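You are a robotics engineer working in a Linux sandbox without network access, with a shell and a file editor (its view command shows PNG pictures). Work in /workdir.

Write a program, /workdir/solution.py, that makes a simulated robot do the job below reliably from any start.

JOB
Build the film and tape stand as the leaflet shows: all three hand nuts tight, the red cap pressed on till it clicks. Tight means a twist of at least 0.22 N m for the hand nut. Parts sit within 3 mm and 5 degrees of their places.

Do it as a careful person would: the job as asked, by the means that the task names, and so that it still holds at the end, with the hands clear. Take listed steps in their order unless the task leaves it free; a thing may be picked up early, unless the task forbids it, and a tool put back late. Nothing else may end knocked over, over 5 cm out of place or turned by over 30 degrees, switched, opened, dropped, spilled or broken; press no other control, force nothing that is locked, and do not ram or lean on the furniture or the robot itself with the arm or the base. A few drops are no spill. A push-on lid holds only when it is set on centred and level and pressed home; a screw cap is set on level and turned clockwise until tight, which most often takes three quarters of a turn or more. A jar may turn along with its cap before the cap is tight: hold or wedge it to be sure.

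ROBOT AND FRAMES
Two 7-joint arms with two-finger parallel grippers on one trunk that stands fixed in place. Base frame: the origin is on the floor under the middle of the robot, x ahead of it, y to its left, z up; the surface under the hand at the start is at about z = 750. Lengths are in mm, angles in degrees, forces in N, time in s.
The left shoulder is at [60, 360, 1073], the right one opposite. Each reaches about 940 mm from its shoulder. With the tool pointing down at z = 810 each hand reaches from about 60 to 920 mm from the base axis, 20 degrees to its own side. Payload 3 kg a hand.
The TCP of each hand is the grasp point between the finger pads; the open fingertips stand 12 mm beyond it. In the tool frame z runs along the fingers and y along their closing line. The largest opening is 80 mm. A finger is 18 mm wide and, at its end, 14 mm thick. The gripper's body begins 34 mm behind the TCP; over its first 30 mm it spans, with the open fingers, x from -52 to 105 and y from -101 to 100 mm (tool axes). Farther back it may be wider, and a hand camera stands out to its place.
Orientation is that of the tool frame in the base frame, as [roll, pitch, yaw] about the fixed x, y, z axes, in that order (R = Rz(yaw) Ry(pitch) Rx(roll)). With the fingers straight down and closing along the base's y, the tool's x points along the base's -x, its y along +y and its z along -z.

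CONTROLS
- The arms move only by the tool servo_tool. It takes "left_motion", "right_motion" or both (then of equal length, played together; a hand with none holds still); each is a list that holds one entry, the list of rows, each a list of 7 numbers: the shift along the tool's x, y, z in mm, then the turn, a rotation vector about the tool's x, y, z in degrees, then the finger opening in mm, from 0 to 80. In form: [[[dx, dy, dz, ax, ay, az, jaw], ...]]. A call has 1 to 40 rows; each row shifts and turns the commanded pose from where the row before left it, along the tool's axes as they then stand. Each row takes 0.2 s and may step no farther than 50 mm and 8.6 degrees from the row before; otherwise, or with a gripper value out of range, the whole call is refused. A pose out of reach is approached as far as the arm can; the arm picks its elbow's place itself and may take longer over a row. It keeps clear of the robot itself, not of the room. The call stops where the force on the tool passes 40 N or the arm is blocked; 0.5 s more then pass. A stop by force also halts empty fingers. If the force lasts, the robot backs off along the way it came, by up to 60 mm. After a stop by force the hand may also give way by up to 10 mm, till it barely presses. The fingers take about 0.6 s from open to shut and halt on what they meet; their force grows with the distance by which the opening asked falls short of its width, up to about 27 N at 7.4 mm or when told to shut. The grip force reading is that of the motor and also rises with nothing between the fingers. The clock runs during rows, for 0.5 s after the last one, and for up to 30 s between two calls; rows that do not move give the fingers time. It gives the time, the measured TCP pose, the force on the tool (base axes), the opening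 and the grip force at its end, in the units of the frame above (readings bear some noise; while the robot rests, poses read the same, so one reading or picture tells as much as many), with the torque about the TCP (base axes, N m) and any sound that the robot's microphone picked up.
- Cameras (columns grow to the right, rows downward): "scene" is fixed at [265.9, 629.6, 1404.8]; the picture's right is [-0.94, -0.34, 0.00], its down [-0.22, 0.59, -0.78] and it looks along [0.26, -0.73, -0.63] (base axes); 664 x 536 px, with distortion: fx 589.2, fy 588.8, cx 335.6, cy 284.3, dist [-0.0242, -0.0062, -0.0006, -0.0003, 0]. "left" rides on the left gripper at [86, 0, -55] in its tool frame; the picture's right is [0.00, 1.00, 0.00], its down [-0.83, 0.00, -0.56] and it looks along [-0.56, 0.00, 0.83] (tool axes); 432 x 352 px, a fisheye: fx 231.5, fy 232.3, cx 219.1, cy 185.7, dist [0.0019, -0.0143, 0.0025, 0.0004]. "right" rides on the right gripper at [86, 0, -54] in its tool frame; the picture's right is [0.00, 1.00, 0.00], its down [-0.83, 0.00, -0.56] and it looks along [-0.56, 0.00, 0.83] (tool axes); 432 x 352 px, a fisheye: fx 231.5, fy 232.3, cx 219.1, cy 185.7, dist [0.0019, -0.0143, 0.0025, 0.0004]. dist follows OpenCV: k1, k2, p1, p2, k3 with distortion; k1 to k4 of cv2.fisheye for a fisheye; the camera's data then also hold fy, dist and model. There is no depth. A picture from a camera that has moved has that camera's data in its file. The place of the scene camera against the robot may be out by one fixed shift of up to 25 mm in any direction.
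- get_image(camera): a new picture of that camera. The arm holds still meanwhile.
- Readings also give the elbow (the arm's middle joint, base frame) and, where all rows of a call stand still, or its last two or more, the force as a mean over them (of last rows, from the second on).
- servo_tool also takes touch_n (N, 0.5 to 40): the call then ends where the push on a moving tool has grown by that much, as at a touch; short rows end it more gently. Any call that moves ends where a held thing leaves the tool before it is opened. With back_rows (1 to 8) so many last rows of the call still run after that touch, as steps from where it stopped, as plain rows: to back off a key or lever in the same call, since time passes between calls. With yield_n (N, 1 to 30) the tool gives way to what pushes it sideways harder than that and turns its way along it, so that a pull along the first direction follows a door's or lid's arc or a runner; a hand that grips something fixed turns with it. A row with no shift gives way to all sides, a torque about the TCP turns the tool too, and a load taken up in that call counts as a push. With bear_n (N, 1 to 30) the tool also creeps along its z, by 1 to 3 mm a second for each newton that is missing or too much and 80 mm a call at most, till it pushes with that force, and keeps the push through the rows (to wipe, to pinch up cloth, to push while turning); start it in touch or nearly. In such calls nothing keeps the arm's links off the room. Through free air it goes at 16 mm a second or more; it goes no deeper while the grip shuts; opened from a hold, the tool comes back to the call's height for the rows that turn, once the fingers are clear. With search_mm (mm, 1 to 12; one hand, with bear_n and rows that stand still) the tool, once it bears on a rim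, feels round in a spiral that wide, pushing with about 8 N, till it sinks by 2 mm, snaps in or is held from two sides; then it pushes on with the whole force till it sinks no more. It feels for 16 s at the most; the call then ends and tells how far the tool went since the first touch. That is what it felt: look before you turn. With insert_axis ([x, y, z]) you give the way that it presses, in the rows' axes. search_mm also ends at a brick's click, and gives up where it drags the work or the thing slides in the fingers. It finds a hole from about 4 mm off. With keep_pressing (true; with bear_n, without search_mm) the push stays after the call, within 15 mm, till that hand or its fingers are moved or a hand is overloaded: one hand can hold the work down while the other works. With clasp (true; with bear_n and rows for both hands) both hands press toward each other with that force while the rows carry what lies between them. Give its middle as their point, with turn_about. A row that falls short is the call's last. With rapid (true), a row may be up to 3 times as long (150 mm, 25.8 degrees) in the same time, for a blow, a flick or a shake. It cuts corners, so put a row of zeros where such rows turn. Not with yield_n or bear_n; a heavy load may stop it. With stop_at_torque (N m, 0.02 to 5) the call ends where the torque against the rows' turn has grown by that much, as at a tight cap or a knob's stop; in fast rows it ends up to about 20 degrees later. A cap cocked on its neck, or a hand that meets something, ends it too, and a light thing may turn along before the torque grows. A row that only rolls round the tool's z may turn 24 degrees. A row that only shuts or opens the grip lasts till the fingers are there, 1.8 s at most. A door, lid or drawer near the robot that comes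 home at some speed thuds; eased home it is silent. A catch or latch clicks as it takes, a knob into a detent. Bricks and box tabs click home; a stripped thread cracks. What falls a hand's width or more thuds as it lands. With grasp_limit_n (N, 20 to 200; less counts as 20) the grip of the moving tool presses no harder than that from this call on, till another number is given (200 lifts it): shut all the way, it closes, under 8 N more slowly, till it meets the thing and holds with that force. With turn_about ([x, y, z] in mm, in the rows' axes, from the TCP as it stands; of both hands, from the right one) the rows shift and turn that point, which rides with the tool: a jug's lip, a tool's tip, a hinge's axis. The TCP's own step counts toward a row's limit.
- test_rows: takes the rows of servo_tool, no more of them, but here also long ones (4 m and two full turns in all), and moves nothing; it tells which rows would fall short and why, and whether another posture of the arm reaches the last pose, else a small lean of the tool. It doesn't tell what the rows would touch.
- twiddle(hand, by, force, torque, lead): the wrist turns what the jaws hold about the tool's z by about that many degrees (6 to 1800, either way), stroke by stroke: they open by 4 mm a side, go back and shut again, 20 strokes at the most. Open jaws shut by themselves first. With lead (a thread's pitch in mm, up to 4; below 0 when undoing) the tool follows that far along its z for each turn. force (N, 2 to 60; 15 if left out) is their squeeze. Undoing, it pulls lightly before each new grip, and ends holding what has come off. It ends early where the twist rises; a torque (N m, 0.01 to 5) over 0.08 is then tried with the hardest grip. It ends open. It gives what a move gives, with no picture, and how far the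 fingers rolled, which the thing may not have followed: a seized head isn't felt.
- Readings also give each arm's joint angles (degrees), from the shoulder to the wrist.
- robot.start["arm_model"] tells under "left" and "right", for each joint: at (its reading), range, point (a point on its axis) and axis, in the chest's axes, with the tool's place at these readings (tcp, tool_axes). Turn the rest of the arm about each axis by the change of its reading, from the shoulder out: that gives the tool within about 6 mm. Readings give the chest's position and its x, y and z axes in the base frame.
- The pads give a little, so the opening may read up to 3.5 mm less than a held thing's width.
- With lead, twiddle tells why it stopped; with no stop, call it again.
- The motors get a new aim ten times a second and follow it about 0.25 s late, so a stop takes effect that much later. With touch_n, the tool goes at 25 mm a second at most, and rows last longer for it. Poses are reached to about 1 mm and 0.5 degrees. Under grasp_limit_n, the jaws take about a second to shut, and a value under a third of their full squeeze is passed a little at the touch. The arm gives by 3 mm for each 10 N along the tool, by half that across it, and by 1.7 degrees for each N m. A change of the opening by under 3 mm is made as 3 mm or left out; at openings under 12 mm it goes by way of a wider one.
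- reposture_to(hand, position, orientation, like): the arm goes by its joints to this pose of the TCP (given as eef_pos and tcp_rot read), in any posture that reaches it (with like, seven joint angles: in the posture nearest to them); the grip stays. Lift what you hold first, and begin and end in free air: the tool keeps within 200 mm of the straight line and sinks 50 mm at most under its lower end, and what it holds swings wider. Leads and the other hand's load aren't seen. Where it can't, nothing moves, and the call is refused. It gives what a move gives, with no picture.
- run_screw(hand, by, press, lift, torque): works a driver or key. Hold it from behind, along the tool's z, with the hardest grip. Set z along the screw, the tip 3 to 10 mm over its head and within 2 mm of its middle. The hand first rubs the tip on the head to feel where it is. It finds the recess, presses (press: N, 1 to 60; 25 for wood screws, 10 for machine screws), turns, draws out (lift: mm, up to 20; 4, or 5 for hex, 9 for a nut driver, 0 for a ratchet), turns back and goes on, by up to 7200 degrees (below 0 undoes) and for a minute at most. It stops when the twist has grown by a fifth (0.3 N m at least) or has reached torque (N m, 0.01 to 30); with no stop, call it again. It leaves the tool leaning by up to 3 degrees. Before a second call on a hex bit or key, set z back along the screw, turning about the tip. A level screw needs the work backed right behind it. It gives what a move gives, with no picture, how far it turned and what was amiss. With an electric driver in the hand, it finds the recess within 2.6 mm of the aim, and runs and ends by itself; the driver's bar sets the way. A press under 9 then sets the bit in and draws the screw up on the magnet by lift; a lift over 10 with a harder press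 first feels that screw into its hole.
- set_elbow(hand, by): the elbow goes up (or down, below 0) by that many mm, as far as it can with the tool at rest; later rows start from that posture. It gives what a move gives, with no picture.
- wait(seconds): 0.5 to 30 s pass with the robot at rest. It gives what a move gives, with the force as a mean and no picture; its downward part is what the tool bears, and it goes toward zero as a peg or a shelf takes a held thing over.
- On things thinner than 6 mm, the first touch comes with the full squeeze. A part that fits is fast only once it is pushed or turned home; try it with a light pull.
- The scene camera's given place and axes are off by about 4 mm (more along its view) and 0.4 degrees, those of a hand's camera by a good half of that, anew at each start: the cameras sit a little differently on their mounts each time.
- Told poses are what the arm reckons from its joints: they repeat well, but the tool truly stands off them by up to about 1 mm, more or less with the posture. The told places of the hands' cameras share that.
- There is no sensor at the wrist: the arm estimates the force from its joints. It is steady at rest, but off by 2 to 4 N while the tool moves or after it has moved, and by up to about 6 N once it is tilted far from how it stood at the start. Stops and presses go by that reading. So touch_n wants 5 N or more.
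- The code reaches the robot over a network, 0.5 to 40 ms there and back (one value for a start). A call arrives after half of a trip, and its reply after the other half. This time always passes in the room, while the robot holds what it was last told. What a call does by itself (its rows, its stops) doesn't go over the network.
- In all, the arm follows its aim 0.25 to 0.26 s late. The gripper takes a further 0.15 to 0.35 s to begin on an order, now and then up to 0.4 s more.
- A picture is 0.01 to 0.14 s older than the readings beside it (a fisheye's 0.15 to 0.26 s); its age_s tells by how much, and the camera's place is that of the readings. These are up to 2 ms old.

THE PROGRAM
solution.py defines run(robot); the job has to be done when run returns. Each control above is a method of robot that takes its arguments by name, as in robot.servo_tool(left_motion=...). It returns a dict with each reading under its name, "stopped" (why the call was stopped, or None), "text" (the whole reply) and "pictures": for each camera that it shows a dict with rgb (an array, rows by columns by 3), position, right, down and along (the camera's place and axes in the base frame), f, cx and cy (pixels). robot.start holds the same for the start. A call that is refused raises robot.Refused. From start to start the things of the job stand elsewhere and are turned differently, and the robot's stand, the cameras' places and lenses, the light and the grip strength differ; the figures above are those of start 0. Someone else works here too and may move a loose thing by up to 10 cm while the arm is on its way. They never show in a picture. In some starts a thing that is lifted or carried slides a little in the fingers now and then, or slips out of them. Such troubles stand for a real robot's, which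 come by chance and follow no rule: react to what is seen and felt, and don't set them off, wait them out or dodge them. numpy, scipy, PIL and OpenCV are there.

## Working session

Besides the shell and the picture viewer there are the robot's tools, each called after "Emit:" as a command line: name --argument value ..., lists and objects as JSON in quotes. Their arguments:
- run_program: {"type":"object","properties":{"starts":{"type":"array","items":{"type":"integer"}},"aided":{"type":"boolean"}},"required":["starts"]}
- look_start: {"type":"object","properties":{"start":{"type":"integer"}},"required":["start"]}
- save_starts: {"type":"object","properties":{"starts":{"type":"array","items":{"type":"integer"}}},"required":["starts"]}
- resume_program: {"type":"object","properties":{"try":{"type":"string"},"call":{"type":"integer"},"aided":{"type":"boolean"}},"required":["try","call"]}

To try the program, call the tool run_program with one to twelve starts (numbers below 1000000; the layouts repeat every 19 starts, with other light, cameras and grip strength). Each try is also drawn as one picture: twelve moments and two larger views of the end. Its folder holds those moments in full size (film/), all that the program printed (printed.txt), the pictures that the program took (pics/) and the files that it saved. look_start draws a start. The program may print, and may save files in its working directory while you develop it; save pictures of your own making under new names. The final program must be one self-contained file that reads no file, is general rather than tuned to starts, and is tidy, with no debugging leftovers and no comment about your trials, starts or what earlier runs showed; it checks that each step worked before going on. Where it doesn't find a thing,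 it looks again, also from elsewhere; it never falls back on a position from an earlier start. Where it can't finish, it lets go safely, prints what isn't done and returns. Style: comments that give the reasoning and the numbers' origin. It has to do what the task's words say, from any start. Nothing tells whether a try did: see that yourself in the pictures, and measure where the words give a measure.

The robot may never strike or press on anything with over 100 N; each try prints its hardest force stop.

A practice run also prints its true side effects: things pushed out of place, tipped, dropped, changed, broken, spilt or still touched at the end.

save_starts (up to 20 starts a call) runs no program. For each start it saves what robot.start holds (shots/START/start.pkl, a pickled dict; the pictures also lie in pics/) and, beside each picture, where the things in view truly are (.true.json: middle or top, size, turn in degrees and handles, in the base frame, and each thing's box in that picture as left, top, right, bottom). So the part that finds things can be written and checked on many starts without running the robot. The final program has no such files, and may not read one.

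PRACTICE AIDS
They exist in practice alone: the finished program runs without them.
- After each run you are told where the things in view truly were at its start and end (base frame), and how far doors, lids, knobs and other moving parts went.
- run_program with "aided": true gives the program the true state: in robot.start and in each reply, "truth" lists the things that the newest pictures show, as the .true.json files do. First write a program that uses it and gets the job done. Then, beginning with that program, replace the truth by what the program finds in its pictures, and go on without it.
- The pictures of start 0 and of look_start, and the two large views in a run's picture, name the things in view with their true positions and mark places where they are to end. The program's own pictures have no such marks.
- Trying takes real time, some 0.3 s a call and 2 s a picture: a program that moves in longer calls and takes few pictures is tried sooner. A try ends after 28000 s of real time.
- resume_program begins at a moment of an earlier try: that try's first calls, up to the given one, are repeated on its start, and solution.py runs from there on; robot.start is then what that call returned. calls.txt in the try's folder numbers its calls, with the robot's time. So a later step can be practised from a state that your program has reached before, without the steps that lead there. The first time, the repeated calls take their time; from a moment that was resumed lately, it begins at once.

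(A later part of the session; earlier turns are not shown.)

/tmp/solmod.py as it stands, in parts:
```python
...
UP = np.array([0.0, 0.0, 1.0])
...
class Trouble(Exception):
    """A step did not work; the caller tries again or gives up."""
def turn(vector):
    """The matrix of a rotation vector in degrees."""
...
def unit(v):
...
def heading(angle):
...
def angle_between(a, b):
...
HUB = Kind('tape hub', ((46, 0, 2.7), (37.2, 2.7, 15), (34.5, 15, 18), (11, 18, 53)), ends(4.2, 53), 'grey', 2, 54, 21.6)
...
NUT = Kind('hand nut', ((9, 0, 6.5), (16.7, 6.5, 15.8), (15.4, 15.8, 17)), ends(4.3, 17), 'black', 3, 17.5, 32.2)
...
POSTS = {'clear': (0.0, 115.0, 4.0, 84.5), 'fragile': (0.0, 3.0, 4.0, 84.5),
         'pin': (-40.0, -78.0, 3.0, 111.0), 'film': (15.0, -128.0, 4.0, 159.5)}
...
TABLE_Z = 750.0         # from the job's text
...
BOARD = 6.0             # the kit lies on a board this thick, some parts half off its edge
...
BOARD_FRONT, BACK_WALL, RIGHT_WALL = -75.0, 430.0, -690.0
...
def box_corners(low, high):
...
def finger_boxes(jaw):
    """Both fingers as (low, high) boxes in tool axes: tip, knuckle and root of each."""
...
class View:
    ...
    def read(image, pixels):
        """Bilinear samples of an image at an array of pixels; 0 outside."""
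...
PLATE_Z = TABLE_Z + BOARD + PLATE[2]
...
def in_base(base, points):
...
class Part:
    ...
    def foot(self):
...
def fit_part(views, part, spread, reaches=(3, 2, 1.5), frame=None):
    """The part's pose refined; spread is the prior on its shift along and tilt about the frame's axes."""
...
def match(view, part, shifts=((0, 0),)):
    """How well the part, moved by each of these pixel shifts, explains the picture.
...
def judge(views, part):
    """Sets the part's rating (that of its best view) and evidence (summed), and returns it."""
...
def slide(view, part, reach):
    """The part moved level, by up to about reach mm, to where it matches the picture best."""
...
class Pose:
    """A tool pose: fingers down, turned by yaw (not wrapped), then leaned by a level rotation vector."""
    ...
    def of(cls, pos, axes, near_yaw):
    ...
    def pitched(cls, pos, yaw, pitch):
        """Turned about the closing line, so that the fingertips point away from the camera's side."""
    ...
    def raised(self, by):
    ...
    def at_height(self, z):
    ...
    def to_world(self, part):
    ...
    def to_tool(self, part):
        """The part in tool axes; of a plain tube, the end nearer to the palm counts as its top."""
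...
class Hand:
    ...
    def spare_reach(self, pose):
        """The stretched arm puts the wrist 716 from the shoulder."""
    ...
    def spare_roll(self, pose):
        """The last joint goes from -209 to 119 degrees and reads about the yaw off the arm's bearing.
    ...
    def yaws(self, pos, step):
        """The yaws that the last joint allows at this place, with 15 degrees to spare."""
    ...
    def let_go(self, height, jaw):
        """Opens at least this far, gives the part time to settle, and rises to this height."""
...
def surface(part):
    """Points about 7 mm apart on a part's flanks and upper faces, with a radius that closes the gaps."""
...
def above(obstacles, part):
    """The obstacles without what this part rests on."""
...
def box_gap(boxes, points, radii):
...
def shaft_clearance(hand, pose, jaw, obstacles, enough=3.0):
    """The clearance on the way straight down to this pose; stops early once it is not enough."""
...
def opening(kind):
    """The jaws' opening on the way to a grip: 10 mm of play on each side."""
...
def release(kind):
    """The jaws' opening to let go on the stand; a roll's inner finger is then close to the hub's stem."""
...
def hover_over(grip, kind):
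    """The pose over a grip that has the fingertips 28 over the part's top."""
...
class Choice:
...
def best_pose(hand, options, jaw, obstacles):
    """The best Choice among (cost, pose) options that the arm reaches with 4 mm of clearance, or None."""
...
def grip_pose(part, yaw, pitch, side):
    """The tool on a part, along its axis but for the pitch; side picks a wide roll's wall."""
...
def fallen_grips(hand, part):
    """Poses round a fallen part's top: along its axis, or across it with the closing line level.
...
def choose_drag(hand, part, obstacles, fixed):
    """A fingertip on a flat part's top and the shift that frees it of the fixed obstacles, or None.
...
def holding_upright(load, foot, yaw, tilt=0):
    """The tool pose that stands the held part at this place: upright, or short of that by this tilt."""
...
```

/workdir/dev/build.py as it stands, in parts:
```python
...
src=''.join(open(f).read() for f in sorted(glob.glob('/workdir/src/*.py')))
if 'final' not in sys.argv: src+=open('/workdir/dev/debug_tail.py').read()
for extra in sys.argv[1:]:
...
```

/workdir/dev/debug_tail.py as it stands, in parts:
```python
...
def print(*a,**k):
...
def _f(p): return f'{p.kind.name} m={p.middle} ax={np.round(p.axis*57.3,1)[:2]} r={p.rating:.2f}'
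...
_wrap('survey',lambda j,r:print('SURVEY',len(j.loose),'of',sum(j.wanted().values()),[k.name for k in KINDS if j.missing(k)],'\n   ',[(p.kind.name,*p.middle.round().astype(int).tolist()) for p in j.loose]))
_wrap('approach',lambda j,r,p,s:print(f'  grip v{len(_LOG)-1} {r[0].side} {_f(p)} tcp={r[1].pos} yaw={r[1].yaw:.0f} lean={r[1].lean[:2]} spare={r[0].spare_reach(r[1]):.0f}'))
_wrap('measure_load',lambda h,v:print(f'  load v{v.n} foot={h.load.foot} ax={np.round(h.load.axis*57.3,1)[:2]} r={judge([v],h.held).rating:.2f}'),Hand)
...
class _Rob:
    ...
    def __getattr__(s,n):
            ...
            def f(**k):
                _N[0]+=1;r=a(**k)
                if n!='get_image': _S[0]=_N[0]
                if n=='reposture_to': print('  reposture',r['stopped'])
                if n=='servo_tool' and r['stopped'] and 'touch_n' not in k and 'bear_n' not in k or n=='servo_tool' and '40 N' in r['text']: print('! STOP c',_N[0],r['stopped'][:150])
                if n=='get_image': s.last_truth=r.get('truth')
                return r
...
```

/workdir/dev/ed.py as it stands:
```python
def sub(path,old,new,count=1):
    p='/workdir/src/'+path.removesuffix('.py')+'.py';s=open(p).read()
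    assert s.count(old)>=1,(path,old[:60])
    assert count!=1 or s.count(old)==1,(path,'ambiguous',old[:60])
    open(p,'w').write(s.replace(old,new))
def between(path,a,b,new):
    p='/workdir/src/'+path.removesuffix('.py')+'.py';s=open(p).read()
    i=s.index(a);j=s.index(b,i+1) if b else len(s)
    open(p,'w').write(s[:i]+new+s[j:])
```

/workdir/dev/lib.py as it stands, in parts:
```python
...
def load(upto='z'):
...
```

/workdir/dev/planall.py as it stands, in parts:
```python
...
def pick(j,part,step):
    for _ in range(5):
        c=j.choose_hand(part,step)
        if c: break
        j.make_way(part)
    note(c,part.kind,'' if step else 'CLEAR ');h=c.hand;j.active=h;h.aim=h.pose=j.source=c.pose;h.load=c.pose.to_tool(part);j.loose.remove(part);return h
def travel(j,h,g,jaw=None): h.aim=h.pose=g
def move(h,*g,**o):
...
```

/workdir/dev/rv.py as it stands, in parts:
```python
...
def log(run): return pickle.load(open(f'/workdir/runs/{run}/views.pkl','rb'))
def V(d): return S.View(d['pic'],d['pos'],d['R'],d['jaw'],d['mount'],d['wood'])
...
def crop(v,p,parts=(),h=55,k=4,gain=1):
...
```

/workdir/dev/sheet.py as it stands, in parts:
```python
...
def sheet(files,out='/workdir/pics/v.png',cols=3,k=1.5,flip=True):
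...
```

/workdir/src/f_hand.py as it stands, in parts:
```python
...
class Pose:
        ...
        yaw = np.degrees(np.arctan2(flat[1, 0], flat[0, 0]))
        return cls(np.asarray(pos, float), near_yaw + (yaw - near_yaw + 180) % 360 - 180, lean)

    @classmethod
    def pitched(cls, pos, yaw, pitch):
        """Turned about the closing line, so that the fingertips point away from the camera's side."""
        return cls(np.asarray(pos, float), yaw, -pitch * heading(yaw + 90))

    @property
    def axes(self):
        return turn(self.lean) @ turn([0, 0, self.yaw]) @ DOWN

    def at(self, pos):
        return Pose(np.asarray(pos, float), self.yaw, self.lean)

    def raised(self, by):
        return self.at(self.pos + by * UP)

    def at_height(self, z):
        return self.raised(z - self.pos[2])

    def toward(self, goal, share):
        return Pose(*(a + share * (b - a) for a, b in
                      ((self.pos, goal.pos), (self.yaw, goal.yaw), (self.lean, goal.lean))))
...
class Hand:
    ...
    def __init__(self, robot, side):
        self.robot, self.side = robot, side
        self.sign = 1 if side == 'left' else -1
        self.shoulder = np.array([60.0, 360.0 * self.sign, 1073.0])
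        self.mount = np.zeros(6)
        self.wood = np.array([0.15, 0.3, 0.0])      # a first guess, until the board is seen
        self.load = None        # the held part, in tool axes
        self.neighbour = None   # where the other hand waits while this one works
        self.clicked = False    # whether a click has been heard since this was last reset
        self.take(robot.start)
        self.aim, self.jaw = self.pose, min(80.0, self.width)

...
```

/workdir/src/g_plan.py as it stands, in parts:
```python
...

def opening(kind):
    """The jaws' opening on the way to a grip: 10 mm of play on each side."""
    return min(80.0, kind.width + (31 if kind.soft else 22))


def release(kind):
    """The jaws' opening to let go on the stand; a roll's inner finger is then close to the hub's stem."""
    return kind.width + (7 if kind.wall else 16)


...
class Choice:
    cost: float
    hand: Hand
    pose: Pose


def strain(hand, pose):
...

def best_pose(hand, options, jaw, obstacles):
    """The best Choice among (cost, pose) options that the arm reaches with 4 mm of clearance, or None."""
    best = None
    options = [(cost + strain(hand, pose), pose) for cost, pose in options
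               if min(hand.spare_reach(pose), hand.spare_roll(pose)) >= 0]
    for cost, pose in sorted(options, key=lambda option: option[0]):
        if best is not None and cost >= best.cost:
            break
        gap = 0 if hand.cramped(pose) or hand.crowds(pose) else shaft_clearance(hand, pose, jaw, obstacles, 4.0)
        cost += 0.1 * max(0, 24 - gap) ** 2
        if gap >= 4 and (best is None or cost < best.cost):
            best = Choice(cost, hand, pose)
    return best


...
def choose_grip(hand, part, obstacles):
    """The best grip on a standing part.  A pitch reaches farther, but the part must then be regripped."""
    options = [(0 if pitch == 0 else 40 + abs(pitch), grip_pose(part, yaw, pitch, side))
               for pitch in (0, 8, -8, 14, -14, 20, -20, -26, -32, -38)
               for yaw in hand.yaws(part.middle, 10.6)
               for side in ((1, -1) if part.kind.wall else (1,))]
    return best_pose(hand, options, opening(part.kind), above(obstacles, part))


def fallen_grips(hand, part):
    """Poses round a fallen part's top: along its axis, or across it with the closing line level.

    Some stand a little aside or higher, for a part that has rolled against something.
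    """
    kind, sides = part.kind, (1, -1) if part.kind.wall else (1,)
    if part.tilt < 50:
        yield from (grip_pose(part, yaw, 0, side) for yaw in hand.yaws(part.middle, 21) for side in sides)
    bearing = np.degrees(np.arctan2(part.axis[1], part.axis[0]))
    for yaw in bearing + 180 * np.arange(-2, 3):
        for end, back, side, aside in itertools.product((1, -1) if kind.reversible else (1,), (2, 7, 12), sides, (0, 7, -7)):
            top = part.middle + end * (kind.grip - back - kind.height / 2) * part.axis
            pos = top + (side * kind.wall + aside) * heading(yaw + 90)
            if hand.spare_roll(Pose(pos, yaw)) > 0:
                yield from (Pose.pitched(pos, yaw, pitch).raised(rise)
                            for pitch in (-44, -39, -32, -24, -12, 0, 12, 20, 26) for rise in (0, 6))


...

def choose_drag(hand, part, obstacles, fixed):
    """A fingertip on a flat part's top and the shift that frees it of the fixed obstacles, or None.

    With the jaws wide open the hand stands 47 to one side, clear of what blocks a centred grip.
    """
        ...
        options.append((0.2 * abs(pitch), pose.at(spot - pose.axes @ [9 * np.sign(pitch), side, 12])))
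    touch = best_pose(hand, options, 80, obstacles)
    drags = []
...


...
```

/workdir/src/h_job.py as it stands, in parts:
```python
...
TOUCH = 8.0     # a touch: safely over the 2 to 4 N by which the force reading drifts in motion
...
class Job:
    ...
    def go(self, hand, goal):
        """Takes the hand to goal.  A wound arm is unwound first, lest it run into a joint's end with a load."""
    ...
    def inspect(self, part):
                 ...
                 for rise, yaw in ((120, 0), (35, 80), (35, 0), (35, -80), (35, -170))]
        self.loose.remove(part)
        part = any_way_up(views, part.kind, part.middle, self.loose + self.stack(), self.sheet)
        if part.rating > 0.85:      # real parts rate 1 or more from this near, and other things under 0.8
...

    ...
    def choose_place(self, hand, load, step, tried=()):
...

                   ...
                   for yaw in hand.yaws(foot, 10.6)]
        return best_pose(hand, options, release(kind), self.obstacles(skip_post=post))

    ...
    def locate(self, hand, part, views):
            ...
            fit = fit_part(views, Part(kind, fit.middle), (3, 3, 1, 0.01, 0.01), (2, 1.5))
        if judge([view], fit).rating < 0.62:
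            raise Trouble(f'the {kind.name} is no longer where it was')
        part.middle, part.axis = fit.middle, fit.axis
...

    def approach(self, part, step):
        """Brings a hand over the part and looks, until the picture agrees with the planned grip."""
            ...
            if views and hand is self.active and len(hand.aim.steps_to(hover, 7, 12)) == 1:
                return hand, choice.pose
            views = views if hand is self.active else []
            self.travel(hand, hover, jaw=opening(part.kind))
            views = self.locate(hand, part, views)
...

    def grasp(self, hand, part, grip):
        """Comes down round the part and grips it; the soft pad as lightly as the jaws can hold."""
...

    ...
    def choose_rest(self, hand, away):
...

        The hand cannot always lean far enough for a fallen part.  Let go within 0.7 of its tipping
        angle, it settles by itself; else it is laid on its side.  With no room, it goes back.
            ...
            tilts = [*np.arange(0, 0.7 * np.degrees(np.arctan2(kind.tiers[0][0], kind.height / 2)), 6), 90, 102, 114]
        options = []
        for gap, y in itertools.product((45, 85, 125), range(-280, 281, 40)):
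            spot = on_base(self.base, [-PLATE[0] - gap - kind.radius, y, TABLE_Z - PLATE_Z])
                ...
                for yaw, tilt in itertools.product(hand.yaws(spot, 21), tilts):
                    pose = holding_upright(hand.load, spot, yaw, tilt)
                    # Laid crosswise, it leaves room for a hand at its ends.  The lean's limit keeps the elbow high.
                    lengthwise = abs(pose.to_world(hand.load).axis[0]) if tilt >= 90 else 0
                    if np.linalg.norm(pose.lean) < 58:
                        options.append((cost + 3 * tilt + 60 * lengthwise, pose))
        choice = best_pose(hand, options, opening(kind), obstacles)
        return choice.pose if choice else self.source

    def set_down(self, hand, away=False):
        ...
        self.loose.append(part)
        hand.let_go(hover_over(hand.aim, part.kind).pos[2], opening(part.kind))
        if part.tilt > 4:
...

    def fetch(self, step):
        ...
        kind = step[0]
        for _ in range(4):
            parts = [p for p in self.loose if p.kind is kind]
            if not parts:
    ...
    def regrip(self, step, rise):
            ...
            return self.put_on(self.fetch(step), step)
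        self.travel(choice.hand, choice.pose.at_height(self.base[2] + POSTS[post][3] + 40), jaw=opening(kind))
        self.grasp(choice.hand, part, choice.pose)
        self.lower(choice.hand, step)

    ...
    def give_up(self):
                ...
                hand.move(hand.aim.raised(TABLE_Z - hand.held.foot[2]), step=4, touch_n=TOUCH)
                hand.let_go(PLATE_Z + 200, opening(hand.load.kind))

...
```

View /workdir/runs/045_start77/film.png

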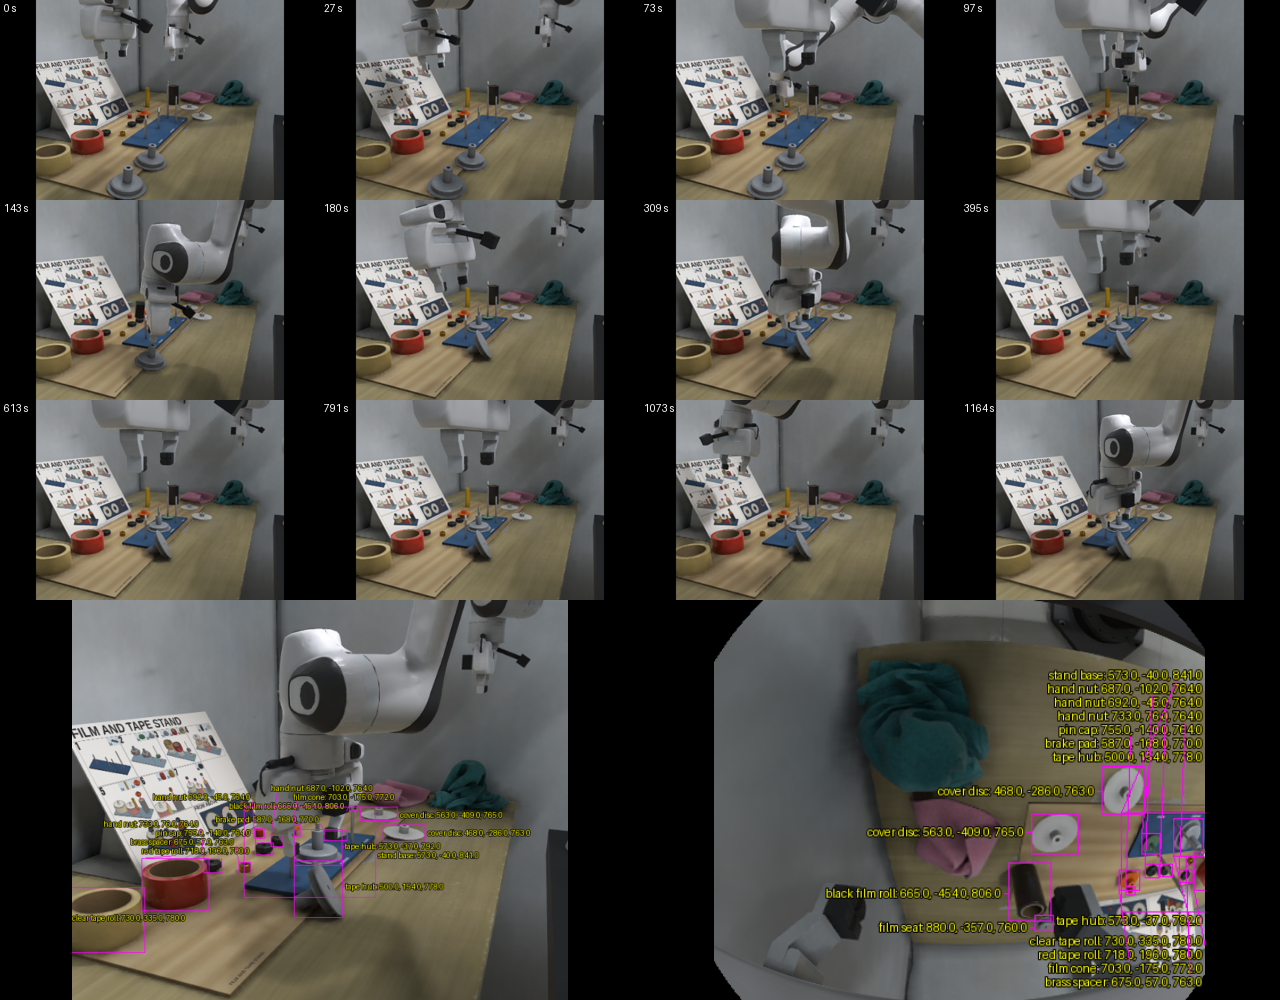

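```bash
cd /workdir && W=190 dev/lg 045_start86 15 16 | grep -v "^    [lr] " | head -40; echo; grep -v "^    \|^  load\|^  base" runs/045_start87/log.txt | cut -c1-150 | grep -v "^  grip\|^RISE -\?[01]\.\|^STEP" | head -20; echo; W=170 dev/lg 045_start88 11 12 | grep -v "^    [lr] "; cat dev/planfall.py
```

```text
STEP 15 hand nut film t=919 c314 cpu=48 resume@313
the hand nut is no longer where it was
  base v87 [523.1 -38.3 766.    0.2] 
  base v88 [522.9 -38.4 766.    0.1] 
  base v89 [523.2 -38.8 766.1   0. ] 
RISE None
  reposture None
SURVEY 1 of 1 [] 
    [('hand nut', 718, 29, 763)]
the hand nut is no longer where it was
  base v107 [522.9 -38.4 766.    0.1] 
  base v108 [522.8 -38.7 766.    0.1] 
  base v109 [523.  -38.7 766.   -0. ] 
RISE None
  reposture None
  reposture None
SURVEY 1 of 1 [] 
    [('hand nut', 718, 28, 763)]
  grip v126 left hand nut m=[718.1  29.7 763.5] ax=[-0.  0.] r=1.22 tcp=[718.1  29.7 772.5] yaw=2 lean=[ 0. -0.] spare=61
  load v127 foot=[-1.7  1.  16.9] ax=[0.4 0. ] r=0.69
  load v128 foot=[-1.6  1.2 16.7] ax=[0.5 0. ] r=0.98
  base v128 [522.8 -38.6 766.    0.1] 
  load v129 foot=[-1.6  1.  17.1] ax=[0.5 0. ] r=0.89
  base v129 [522.6 -38.8 766.1   0.1] 
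    twiddle t=1190 c424 [ 536.8 -167.3  931.1] 1170.0 7 [-0.33, -0.08, 0.06] None 
    twiddle t=1253 c425 [ 536.7 -168.1  928.4] 890.0 6 [-0.28, -0.03, 0.22] None 
    twiddle t=1279 c426 [ 537.4 -167.6  927.8] 125.0 3 [-0.05, 0.05, 0.13] the twist at the wrist rose to the torque asked for 
  base v130 [522.  -38.5 766.    0.1] 
RISE -0.2
END t 1291.2 calls 431 pics 131 cpu 59

BEGIN [523.9 -39.2 766.1  -0.1] [array([-1.7,  0.1,  3.5,  0.1, -0.1, -0.1]), array([-1.3, -1.5, -0.3,  0.1,  0.1, -0.1])] [758.3 -40.5   0.   27.3] 1
RISE None
  anyway v[26, 32, 33, 27] [ 555.  -208.2  786. ] -> brake pad m=[ 559.6 -209.6  769.1] ax=[-1.6 -2.8] r=1.15 t3 e149
  anyway v[42, 43, 44, 45, 46] [ 559.6 -209.6  769.1] -> brake pad m=[ 559.6 -209.4  769.6] ax=[-0.3  1.7] r=1.12 t2 e209
SURVEY 16 of 16 [] 
  rest [316.3 -37.4 766.1] y158 lean[ 7.4 18.7] tilt 0
SETDOWN brake pad m=[315.9 -37.6 754.2] ax=[-0.1 -0. ] r=0.00
  reposture None
  rest [320.8 -39.  770. ] y-146 lean[-11.4  16.3] tilt 0
SETDOWN hand nut m=[320.5 -40.7 758.2] ax=[-0.  -0.2] r=0.00
END t 1365.0 calls 442 pics 130 cpu 93

STEP 11 pin cap pin t=473 c231 cpu=32 resume@230
  grip v69 right pin cap m=[ 686.9 -206.1  762.9] ax=[-0.  0.] r=1.22 tcp=[ 686.9 -206.1  772.2] yaw=-37 lean=[ 8.5 11.2] spare=119
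  load v70 foot=[-3.7  1.2 15.9] ax=[14.  -0.1] r=1.12
  rest [379.9 -90.5 766.4] y-22 lean[ 5.1 13.2] tilt 0
! STOP c 239 stopped in row 6 (right hand): the held thi LEFT
the right hand was stopped in row 6 (right hand): the held thi LEFT
  base v71 [574.3 -89.7 766.1  -0.1] 
  base v72 [574.3 -89.4 766.2  -0.1] 
  base v73 [573.8 -88.4 765.9  -0.2] 
RISE None
  anyway v[90, 91, 92, 93, 94] [ 704.7 -174.3  763.2] -> pin cap m=[ 704.4 -173.5  765.3] ax=[ 55.5 -14.3] r=1.23 t89 e156
SURVEY 5 of 5 [] 
    [('hand nut', 686, -105, 766), ('hand nut', 770, -149, 765), ('hand nut', 768, -86, 766), ('brass spacer', 784, -16, 759), ('pin cap', 704, -174, 765)]
  grip v95 right pin cap m=[ 705.7 -173.5  763.8] ax=[ 55.5 -14.3] r=1.23 tcp=[ 706.2 -173.6  772.1] yaw=-15 lean=[ 6.  23.2] spare=47
  load v96 foot=[ 3.2  0.6 12. ] ax=[-52.   -0.2] r=1.22
  rest [380.8   0.1 768.2] y91 lean[-24.8  -0.2] tilt 90
  load v97 foot=[ 3.1 -0.1 11.9] ax=[-52.   -0.1] r=1.17
  anyway v[98, 99, 100, 101, 102] [381.5  -0.2 757.9] -> pin cap m=[381.5  -1.7 759.2] ax=[-2.6 57.1] r=1.08 t87 e177
SETDOWN pin cap m=[381.5  -1.7 759.2] ax=[-2.6 57.1] r=1.08
  grip v103 right pin cap m=[381.1  -0.6 758.1] ax=[-2.8 57.1] r=1.08 tcp=[381.3  -5.1 766.4] yaw=93 lean=[-32.   -1.6] spare=225
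  load v104 foot=[-1.8 -0.5  9. ] ax=[-46.9   0. ] r=1.12
  rest [379.9 -44.2 767.1] y87 lean[-35.    1.7] tilt 90
  load v105 foot=[-2.  -0.3  8.7] ax=[-46.9   0. ] r=1.01
  anyway v[106, 107, 108, 109, 110] [380.  -39.2 758.4] -> pin cap m=[380.  -41.3 759.2] ax=[ 2.9 57.1] r=1.11 t87 e178
SETDOWN pin cap m=[380.  -41.3 759.2] ax=[ 2.9 57.1] r=1.11
  grip v111 right pin cap m=[379.6 -40.5 757.9] ax=[ 2.9 57.1] r=1.11 tcp=[379.6 -40.  766.5] yaw=87 lean=[-38.9   2. ] spare=224
  load v112 foot=[-0.2 -0.1 12.4] ax=[-42.5  -0.1] r=1.08
  rest [383.3 -90.2 766.1] y146 lean[10.  14.9] tilt 30
  load v113 foot=[ 0.6 -0.3 13. ] ax=[-42.5  -0.2] r=0.98
  anyway v[114, 115, 116, 117, 118] [377.3 -87.1 760.7] -> pin cap m=[384.4 -90.6 758. ] ax=[0. 0.] r=1.17 t0 e188
SETDOWN pin cap m=[384.4 -90.6 758. ] ax=[0. 0.] r=1.17
  grip v119 right pin cap m=[383.9 -91.2 757.6] ax=[0. 0.] r=1.17 tcp=[383.9 -91.2 765.1] yaw=211 lean=[ 0. -0.] spare=368
  load v120 foot=[-1.1  0.  14.4] ax=[0.1 0.2] r=0.83
  load v121 foot=[-1.  -0.5 13.7] ax=[0.2 0.2] r=0.90
  base v121 [573.5 -89.7 766.2  -0.2] 
  base v122 [573.4 -89.5 766.   -0.2] 
RISE -0.6
from planall import *
rng=np.random.default_rng(int(sys.argv[1]))
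Job.inspect=lambda j,p:None
for name,tilt in [('black film roll',90)]*8+[('film guide',90)]*3+[('brass spacer',90),('pin cap',90),('pin cap',180),('tape hub',136),('tape hub',108),('tape hub',60),('cover disc',22),('hand nut',50),('hand nut',180),('film cone',100),('brake pad',20),('red tape roll',20)]:
    kind=K[name];J=layout(int(rng.integers(19)));n=[s[0] for s in STEPS].index(kind);J.done=list(STEPS[:n])
    for s in STEPS[:n+1]: J.loose.remove(next(p for p in J.loose if p.kind is s[0]))
    obs=J.obstacles()
    while True:
        p=Part(kind,J.base[:3]+[rng.uniform(-220,220),rng.uniform(-450,450),0],turn(tilt*heading(rng.uniform(0,360)))@UP);p.middle=p.middle+UP*(753-p.bottom)
        s=surface(p)
        if min(np.linalg.norm(obs[:,:2]-q[:2],axis=1).min() for q in s[::5])>6: break
    J.loose.append(p);J.active=J.hands[0];t0=time.time();out.clear();txt=f'{name} t{tilt} {(p.middle-J.base[:3])[:2].round()} '
    try:
        h=J.pick(p,STEPS[n]);
        r=J.choose_rest(h,False)
        txt+=f'phi={angle_between(h.load.axis,-UP):.0f} foot={h.load.foot} -> tilt {r.to_world(h.load).tilt:.0f} at {r.pos} y{r.yaw:.0f} lean{r.lean[:2]}'
    except Trouble as t: txt+='FAIL '+str(t)
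    print(txt,' '.join(out),f'{time.time()-t0:.0f}s',flush=True)
```

```bash
cd /workdir && cat > /tmp/c1.py <<'E'
from rv import *
from solmod import *
np.set_printoptions(precision=1,suppress=True)
L=log('045_start86');ims=[]
p=Part(NUT,np.array([718.,28.5,764]))
for i in (86,106,125,126):
    v=V(L[i]);q=judge([v],fit_part([v], slide(v, p, 6), (3, 3, 1, 1, 1), (5, 3, 2, 1.5)))
    print(i,L[i]['side'],L[i]['pos'],Pose.of(L[i]['pos'],L[i]['R'],0).yaw,q.middle,q.rating,judge([v],p).rating)
    ims.append(cv2.resize(L[i]['pic']['rgb'][...,::-1],(440,440*352//432)));
for i in (86,106,125,126):
    v=V(L[i]);ims.append(cv2.resize(crop(v,p,[p],h=50,k=4),(440,440*352//432)))
sheet(ims,cols=4,k=.75,flip=False)
E
dev/py /tmp/c1.py
```

```text
86 left [716.9  27.4 812.6] 1.6027925835139172 [717.   29.6 764.2] 0.5526621013289352 0.5153536770505911
106 left [717.2  28.2 812.6] 1.8000000000000114 [718.2  29.1 764.3] 0.6347585704464254 0.6325733231992187
125 right [ 653.3 -238.4 1010.8] 110.18302973711445 [716.   25.8 764.2] 1.1408145517304047 0.9940588460815415
126 left [716.2  27.9 810.1] 1.6989527918155716 [717.5  29.5 764.3] 0.6837037702664454 0.6534105280564966
```

View /workdir/pics/v.png

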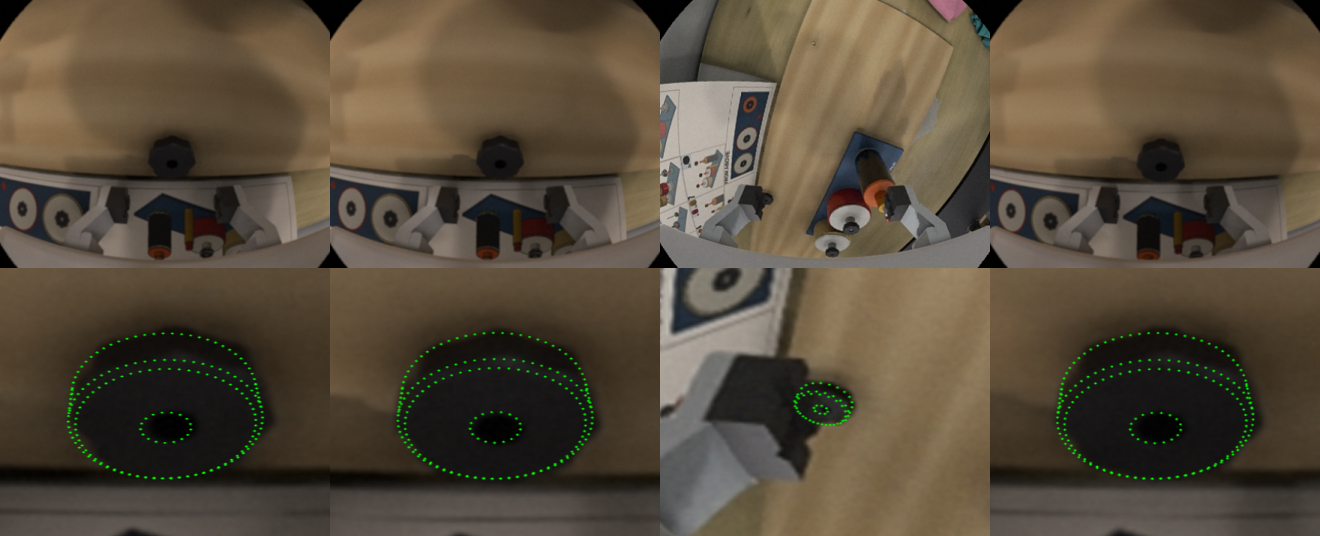

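```bash
cd /workdir && cat > /tmp/c1.py <<'E'
from rv import *
from solmod import *
import re,glob,collections
true=collections.defaultdict(list);false=collections.defaultdict(list);rng=np.random.default_rng(0)
for run in sorted(glob.glob('runs/045_*')+glob.glob('runs/037_*')):
    L=log(run[5:])
    for l in open(run+'/log.txt'):
        m=re.match(r'  grip v(\d+) \w+ ([a-z ]+) m=\[(.*?)\] ax=\[(.*?)\]',l)
        if m:
            v=V(L[int(m[1])]);k=K[m[2]];mid=np.array(m[3].split(),float);a=np.array(m[4].split(),float)/57.3
            if a@a>.1: continue
            p=Part(k,mid,unit([*a,1]));true[k.name].append(judge([v],p).rating)
            q=Part(k,mid+(k.radius+rng.uniform(5,40))*heading(rng.uniform(0,360)))
            false[k.name].append(judge([v],fit_part([v], slide(v, q, 6), (3, 3, 1, 1, 1), (5, 3, 2, 1.5))).rating)
for k in true: print(f'{k:16}',np.sort(true[k])[:6].round(2),np.median(true[k]).round(2),np.sort(false[k])[-6:].round(2))
E
dev/py /tmp/c1.py
```

```text
brake pad        [0.99 1.02 1.04 1.04 1.04 1.05] 1.11 [0.18 0.18 0.2  0.24 0.27 0.3 ]
tape hub         [0.91 0.92 0.94 0.94 0.95 0.95] 0.98 [0.16 0.17 0.17 0.18 0.18 0.18]
film seat        [0.94 0.94 0.96 0.96 0.97 0.98] 1.04 [0.16 0.17 0.18 0.18 0.18 0.18]
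red tape roll    [1.   1.01 1.02 1.03 1.04 1.05] 1.07 [0.18 0.18 0.19 0.21 0.27 0.29]
clear tape roll  [0.84 0.87 0.87 0.88 0.88 0.88] 0.93 [0.15 0.15 0.15 0.16 0.2  0.22]
black film roll  [0.76 0.85 0.87 0.88 0.9  0.91] 0.95 [0.25 0.26 0.29 0.3  0.32 0.34]
cover disc       [1.04 1.09 1.11 1.11 1.11 1.11] 1.15 [0.18 0.18 0.19 0.19 0.22 0.22]
film guide       [1.07 1.08 1.08 1.09 1.09 1.1 ] 1.12 [0.23 0.32 0.42 0.43 0.45 0.45]
film cone        [0.74 0.84 0.9  1.04 1.05 1.06] 1.1 [0.16 0.16 0.18 0.18 0.21 0.47]
pin cap          [1.08 1.09 1.1  1.11 1.13 1.15] 1.17 [0.17 0.19 0.19 0.2  0.22 0.24]
brass spacer     [1.   1.03 1.05 1.07 1.11 1.11] 1.14 [0.32 0.35 0.37 0.39 0.41 0.43]
hand nut         [0.62 0.64 0.66 0.66 0.71 0.72] 0.94 [0.28 0.28 0.28 0.29 0.3  0.39]
```

```bash
cd /workdir && cp -r src /tmp/src_045 && cat > /tmp/e1.py <<'E'
from ed import *
sub('h_job','''        if judge([view], fit).rating < 0.62:
''','''        if judge([view], fit).rating < 0.5:     # a nut in the hand's shadow rates 0.55, an empty place up to 0.47
''')
sub('b_kit','''    @property
    def small(self):''','''    @property
    def tipping(self):
        """The lean at which its centre of mass comes over the edge of its foot."""
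        radii, lows, highs = np.array(self.tiers).T
        return np.degrees(np.arctan2(radii[0], np.average((lows + highs) / 2, weights=radii ** 2 * (highs - lows))))

    @property
    def small(self):''')
between('g_plan','def opening(kind):','def release(kind):','''@dataclass(frozen=True)
class Hold:
    """A way for the jaws to take a part."""
    width: float        # what they read on it
    offset: float       # how far its middle then lies along the closing line
    opening: float      # how far they open before and after

    @classmethod
    def across(cls, kind, width=None):
        """The hold across the axis, with 10 mm of play on each side; the soft pad is wider than it reads."""
        width = kind.width if width is None else width
        return cls(width, kind.wall, min(80.0, width + (31 if kind.soft else 22)))


''')
sub('g_plan','''    hand: Hand
    pose: Pose
''','''    hand: Hand
    pose: Pose
    hold: Hold
''')
sub('g_plan','def best_pose(hand, options, jaw, obstacles):','def best_pose(hand, options, hold, obstacles):')
sub('g_plan','shaft_clearance(hand, pose, jaw, obstacles, 4.0)','shaft_clearance(hand, pose, hold.opening, obstacles, 4.0)')
sub('g_plan','Choice(cost, hand, pose)','Choice(cost, hand, pose, hold)')
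sub('g_plan','best_pose(hand, options, opening(part.kind), above(obstacles, part))','best_pose(hand, options, Hold.across(part.kind), above(obstacles, part))')
sub('g_plan','best_pose(hand, options, 80, obstacles)','best_pose(hand, options, Hold(0, 47, 80), obstacles)')
between('g_plan','def fallen_grips(','def choose_drag(','''def poses_across(hand, part, height):
    """Poses round a fallen part just under this height of it: along its axis, or with the closing line level.

    Some stand a little aside or higher, for a part that has rolled against something.
    """
    kind, sides = part.kind, (1, -1) if part.kind.wall else (1,)
    if part.tilt < 50:
        yield from (grip_pose(part, yaw, 0, side) for yaw in hand.yaws(part.middle, 21) for side in sides)
    bearing = np.degrees(np.arctan2(part.axis[1], part.axis[0]))
    for yaw in bearing + 180 * np.arange(-2, 3):
        for end, back, side, aside in itertools.product((1, -1) if kind.reversible else (1,), (2, 7, 12), sides, (0, 7, -7)):
            top = part.middle + end * (height - back - kind.height / 2) * part.axis
            pos = top + (side * kind.wall + aside) * heading(yaw + 90)
            if hand.spare_roll(Pose(pos, yaw)) > 0:
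                yield from (Pose.pitched(pos, yaw, pitch).raised(rise)
                            for pitch in (-44, -39, -32, -24, -12, 0, 12, 20, 26) for rise in (0, 6))


def grips_across(hand, part, tier, base):
    """The hold across this tier of a fallen part, and (cost, pose) options for it.

    The nearer the tool is to the part's axis, the less it must lean to stand the part up.
    """
    kind, (radius, low, high), options = part.kind, tier, []
    hold = Hold.across(kind, 2 * radius if len(kind.tiers) > 1 else None)
    gripped = part.foot + np.arange(low, high)[:, None] * part.axis
    skin = surface(part)[:, :3]
    wider = skin[np.linalg.norm(np.cross(skin - part.foot, part.axis), axis=1) > radius + 2]
    corners = box_corners((-9, -hold.opening / 2 - 14, 12), (9, hold.opening / 2 + 14, 12))
    for pose in poses_across(hand, part, min(high, kind.grip)):
        axes = pose.axes
        tips = pose.pos + corners @ axes.T
        floor = max(part.bottom, TABLE_Z + BOARD * (in_base(base, tips)[:, 0].max() > BOARD_FRONT - 4))
        pose = pose.raised(max(0, floor + 1.5 - tips[:, 2].min()))
        x, y, z = ((gripped - pose.pos) @ axes).T
        contact = np.sum((abs(x) < 8) & (-5 < z) & (z < 11.5))      # the length of it that lies between the pads
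        if contact >= 6 and (not len(wider) or box_gap(finger_boxes(hold.width), (wider - pose.pos) @ axes - [0, y[0], 0], 1) > 0):
            cost = angle_between(pose.to_tool(part).axis, -UP) + max(0, 16 - contact) + abs(abs(y[0]) - kind.wall)
            options.append((2 * cost, pose))
    return hold, options


def grips_by_faces(hand, part):
    """The hold on the two faces of a hub's drum or a roll that lies on its side, and options for it.

    Rolled over by a sideways lean of the hand, such a wide part falls flat when it is let go.
    """
    thickness, reach = (18, 28) if part.kind is HUB else (part.kind.height, part.kind.wall)
    options = []
    for aside, side in itertools.product(range(-30, 31, 10), (1, -1)):
        outward = turn(aside * part.axis) @ unit(UP - part.axis[2] * part.axis)
        pos = part.foot + thickness / 2 * part.axis + reach * outward
        axes = np.c_[np.cross(side * part.axis, -outward), side * part.axis, -outward]
        options.append((150 + abs(aside) / 3, Pose.of(pos, axes, hand.bearing(pos) - 45 * hand.sign)))
    return Hold(thickness, (part.kind.height - thickness) / 2, 80), options


def choose_fallen_grip(hand, part, obstacles, base):
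    """The best grip on a fallen part, by any tier that is long enough for the pads and fits the jaws."""
    kind = part.kind
    ways = [grips_across(hand, part, (radius, low, high), base) for radius, low, high in kind.tiers
            if high - low > 7 and (radius < 30 or kind.wall)]
    if (kind is HUB or kind.wall) and 45 < part.tilt < 140:
        ways.append(grips_by_faces(hand, part))
    # The part's own flanges may be in the way too, but need no margin.
    obstacles = np.vstack([above(obstacles, part), surface(part) - [0, 0, 0, 4]])
    choices = [best_pose(hand, options, hold, obstacles) for hold, options in ways]
    return min(filter(None, choices), key=lambda choice: choice.cost, default=None)


''')
sub('f_hand','''        self.neighbour = None ''','''        self.hold = None        # how the jaws have taken it
        self.neighbour = None ''')
sub('h_job','''        return best_pose(hand, options, release(kind), self.obstacles(skip_post=post))''','''        return best_pose(hand, options, Hold(kind.width, kind.wall, release(kind)), self.obstacles(skip_post=post))''')
sub('h_job','''                return hand, choice.pose
''','''                return choice
''')
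sub('h_job','''            self.travel(hand, hover, jaw=opening(part.kind))''','''            self.travel(hand, hover, jaw=choice.hold.opening)''')
between('h_job','''    def grasp(self''','''        self.loose.remove(part)
        stopped''','''    def grasp(self, hand, part, grip, hold):
        """Comes down round the part and grips it; the soft pad as lightly as the jaws can hold."""
        kind = part.kind
        hand.move(hover_over(grip, kind), jaw=hold.opening)
        hand.move(grip, step=5, rest=1, touch_n=TOUCH)
        if np.linalg.norm(hand.pose.pos - grip.pos) > 4:
            raise Trouble(f'the fingers met something on the way to the {kind.name}')
        hand.move(jaw=0, grasp_limit_n=20 if kind.soft else 200)
        if abs(hand.width - hold.width) > 4:
            hand.move(jaw=hold.opening)
            raise Trouble(f'the jaws missed the {kind.name}')
        hand.load, hand.hold = hand.pose.to_tool(part), hold
        hand.load.middle[1] = np.sign(hand.load.middle[1]) * hold.offset        # the jaws have centred it

    def pick(self, part, step):
        """Grips and lifts the part.  Returns the hand."""
        choice = self.approach(part, step)
        hand, self.source = choice.hand, choice.pose
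        self.grasp(hand, part, choice.pose, choice.hold)
''')
between('h_job','''        The hand cannot always lean far enough''','''        options = []
        for gap, y in''','''        The hand cannot always lean far enough for a fallen part, and comes as near as it can.  Let go
        within 0.7 of its tipping angle, the part settles by itself; else a tall one is laid on its
        side.  One that was upside down is let go 10 higher, for more lean.  With no room, it goes back.
        """
        kind, obstacles = hand.load.kind, self.obstacles()
        tilts = [tilt for tilt in range(0, 115 if angle_between(hand.load.axis, -UP) > 20 else 1, 6)
                 if tilt < 0.7 * kind.tipping or tilt == 90 or kind.height < 60]
''')
sub('h_job','''                    pose = holding_upright(hand.load, spot, yaw, tilt)
''','''                    pose = holding_upright(hand.load, spot + 10 * (tilt > 90) * UP, yaw, tilt)
''')
sub('h_job','lengthwise = abs(pose.to_world(hand.load).axis[0]) if tilt >= 90 else 0','lengthwise = abs(pose.to_world(hand.load).axis[0]) if tilt > kind.tipping else 0')
sub('h_job','best_pose(hand, options, opening(kind), obstacles)','best_pose(hand, options, hand.hold, obstacles)')
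sub('h_job','hand.let_go(hover_over(hand.aim, part.kind).pos[2], opening(part.kind))','hand.let_go(hover_over(hand.aim, part.kind).pos[2], hand.hold.opening)')
sub('h_job','''        for _ in range(4):
            parts = [p for p in self.loose if p.kind is kind]''','''        for _ in range(7):
            parts = [p for p in self.loose if p.kind is kind]''')
sub('h_job','''        self.travel(choice.hand, choice.pose.at_height(self.base[2] + POSTS[post][3] + 40), jaw=opening(kind))
        self.grasp(choice.hand, part, choice.pose)
''','''        hold = Hold.across(kind)
        self.travel(choice.hand, choice.pose.at_height(self.base[2] + POSTS[post][3] + 40), jaw=hold.opening)
        self.grasp(choice.hand, part, choice.pose, hold)
''')
sub('h_job','hand.let_go(PLATE_Z + 200, opening(hand.load.kind))','hand.let_go(PLATE_Z + 200, hand.hold.opening)')
E
dev/py /tmp/e1.py; grep -n "opening(" src/*.py
python3 - <<'E'
p='/workdir/dev/debug_tail.py';s=open(p).read()
s=s.replace("""print('! STOP c',_N[0],r['stopped'][:150])""","""print('! STOP c',_N[0],str(r['stopped'] or r['text'])[:110])""")
s=s.replace("""f'  grip v{len(_LOG)-1} {r[0].side} {_f(p)} tcp={r[1].pos} yaw={r[1].yaw:.0f} lean={r[1].lean[:2]} spare={r[0].spare_reach(r[1]):.0f}'""","""f'  grip v{len(_LOG)-1} {r.hand.side} {_f(p)} tcp={r.pose.pos} yaw={r.pose.yaw:.0f} lean={r.pose.lean[:2]} w{r.hold.width:.0f} spare={r.hand.spare_reach(r.pose):.0f}'""")
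s=s.replace(" or n=='servo_tool' and '40 N' in r['text']"," or n=='servo_tool' and '40 N' in str(r['stopped'])")
open(p,'w').write(s)
p='/workdir/dev/planall.py';s=open(p).read()
s=s.replace("h.load=c.pose.to_tool(part);","h.load=c.pose.to_tool(part);h.hold=c.hold;")
open(p,'w').write(s)
p='/workdir/dev/planfall.py';s=open(p).read()
import re
s=re.sub(r"for name,tilt in .*:\n","for name,tilt in [(K2,int(t)) for a in sys.argv[2:] for n,t,c in [a.split(',')] for K2 in K if n in K2 for _ in range(int(c))]:\n",s)
s=s.replace("txt+=f'phi=","txt+=f'w{h.hold.width:.0f} phi=")
open(p,'w').write(s)
E
dev/py -u dev/planfall.py 1 hub,125,6 red\ tape,90,3 nut,180,3 nut,90,2 nut,50,2 cone,180,2 cone,138,2 cone,59,2 cap,180,2 | cut -c1-220
```

```text
tape hub t125 [-161.  -87.] w18 phi=90 foot=[ 0.  9. 28.] -> tilt 48 at [383.5 -31.5 811. ] y45 lean[-29.7 -29.7] hub:r(181,y70,p36,s265) 5s
tape hub t125 [-105.  225.] w18 phi=90 foot=[ 0. -9. 28.] -> tilt 48 at [280.9 -94.6 811. ] y-68 lean[ 15.9 -38.9] hub:l(172,y-79,p35,s272) 4s
tape hub t125 [ 111. -317.] w18 phi=90 foot=[ 0.  9. 28.] -> tilt 48 at [281.5  36.  811. ] y60 lean[-20.8 -36.5] CLEAR roll:r(-5,y-1,p0,s196) down[-213.  -40.] hub:r(181,y-55,p45,s224) 4s
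tape hub t125 [ 133. -278.] w18 phi=90 foot=[ 0.  9. 28.] -> tilt 48 at [284.8  -0.3 811. ] y36 lean[-33.8 -25. ] CLEAR guide:r(-3,y-1,p0,s150) down[-196.  -80.] hub:r(171,y29,p35,s130) 5s
tape hub t125 [ -99. -444.] FAIL no hand gets at the tape hub  6s
tape hub t125 [-125.  125.] w18 phi=90 foot=[-0.  9. 28.] -> tilt 48 at [352.4 -33.9 811. ] y-60 lean[-21.1  36.3] hub:l(181,y-64,p40,s297) 5s
red tape roll t90 [-154.  -16.] w48 phi=90 foot=[  0. -24.  44.] -> tilt 42 at [276.6 -51.9 830.6] y-44 lean[ 34.4 -33.5] roll:l(154,y-38,p0,s285) 7s
red tape roll t90 [ 76. 377.] w48 phi=90 foot=[ -0. -24.  44.] -> tilt 42 at [273.1 -47.  830.6] y-65 lean[ 20.1 -43.6] roll:l(146,y-62,p0,s264) 5s
red tape roll t90 [-127.  298.] w48 phi=90 foot=[ -0. -24.  44.] -> tilt 42 at [390.3 -56.5 830.6] y7 lean[47.6  6.2] roll:l(147,y23,p0,s356) 5s
hand nut t180 [ 143. -302.] w33 phi=180 foot=[-0.  -0.  -0.5] -> tilt 180 at [ 716.2 -341.9  769.5] y45 lean[-0.  0.] nut:r(390,y45,p0,s139) 3s
hand nut t180 [  84. -289.] w33 phi=180 foot=[-0.  -0.  -0.5] -> tilt 180 at [ 607.2 -329.3  769.5] y53 lean[-0.  0.] nut:r(391,y53,p0,s246) 3s
hand nut t180 [-217. -214.] w33 phi=141 foot=[ 0.3  0.  -0.4] -> tilt 114 at [321.2 139.6 781.5] y252 lean[-25.7   8.2] nut:r(314,y62,p39,s331) 6s
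hand nut t90 [ 58. 279.] w33 phi=46 foot=[ 5.8 -0.  13.9] -> tilt 24 at [321.2 -40.1 768.7] y-146 lean[-12.4  18.2] nut:l(110,y33,p44,s132) 7s
hand nut t90 [  19. -273.] w33 phi=64 foot=[-9.8 -0.  11.4] -> tilt 24 at [421.3   9.9 768.7] y89 lean[-40.    0.9] nut:r(156,y89,p26,s212) 7s
hand nut t50 [-107. -384.] w33 phi=6 foot=[-2.7  0.  18. ] -> tilt 0 at [366.7 -40.4 767.7] y5 lean[ 0.5 -6. ] nut:r(34,y3,p44,s216) 1s
hand nut t50 [116. 178.] w33 phi=6 foot=[ 0.1  0.  15.1] -> tilt 0 at [320.2 -39.  765. ] y-41 lean[-3.9 -4.5] nut:l(51,y-44,p44,s17) 1s
film cone t180 [ 38. 306.] w37 phi=136 foot=[-2.6 -0.   2.7] -> tilt 108 at [491.5 293.6 792.5] y-98 lean[-27.7   4. ] cone:l(311,y-8,p44,s29) 5s
film cone t180 [-172. -267.] w37 phi=136 foot=[-2.6  0.   2.7] -> tilt 108 at [ 491.4 -273.6  792.5] y97 lean[27.8  3.3] cone:r(313,y12,p44,s226) 5s
film cone t138 [121. 262.] w37 phi=106 foot=[-1.1  0.   4.5] -> tilt 84 at [ 401.7 -372.6  779.1] y104 lean[21.3  5.4] cone:r(263,y183,p32,s32) 6s
film cone t138 [ 43. 376.] w37 phi=126 foot=[-0.5  0.   4.6] -> tilt 78 at [ 311.  -143.   776.9] y-89 lean[48.   0.6] cone:l(291,y-22,p12,s302) 4s
film cone t59 [-186.  -10.] w21 phi=71 foot=[29.6 -0.  15.6] -> tilt 42 at [296.2  70.7 790.4] y144 lean[17.  23.5] cone:r(190,y-13,p12,s311) 6s
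film cone t59 [-162.    5.] w21 phi=59 foot=[-25.7   0.   21.5] -> tilt 6 at [311.7 -91.5 785.4] y-66 lean[48.4 21.7] cone:l(165,y13,p0,s265) 5s
pin cap t180 [118.  23.] w17 phi=148 foot=[-2.4 -0.   3.8] -> tilt 180 at [641.3 -16.9 772.4] y-36 lean[19.  25.8] CLEAR spacer:l(79,y-166,p20,s61) down[-195.  280.] cap:r(349,y-36,p32,s67) 21s
pin cap t180 [205. -89.] w17 phi=180 foot=[0.  0.  1.5] -> tilt 180 at [ 727.6 -228.5  769.5] y16 lean[-0.  0.] cap:r(414,y16,p0,s116) 3s
```

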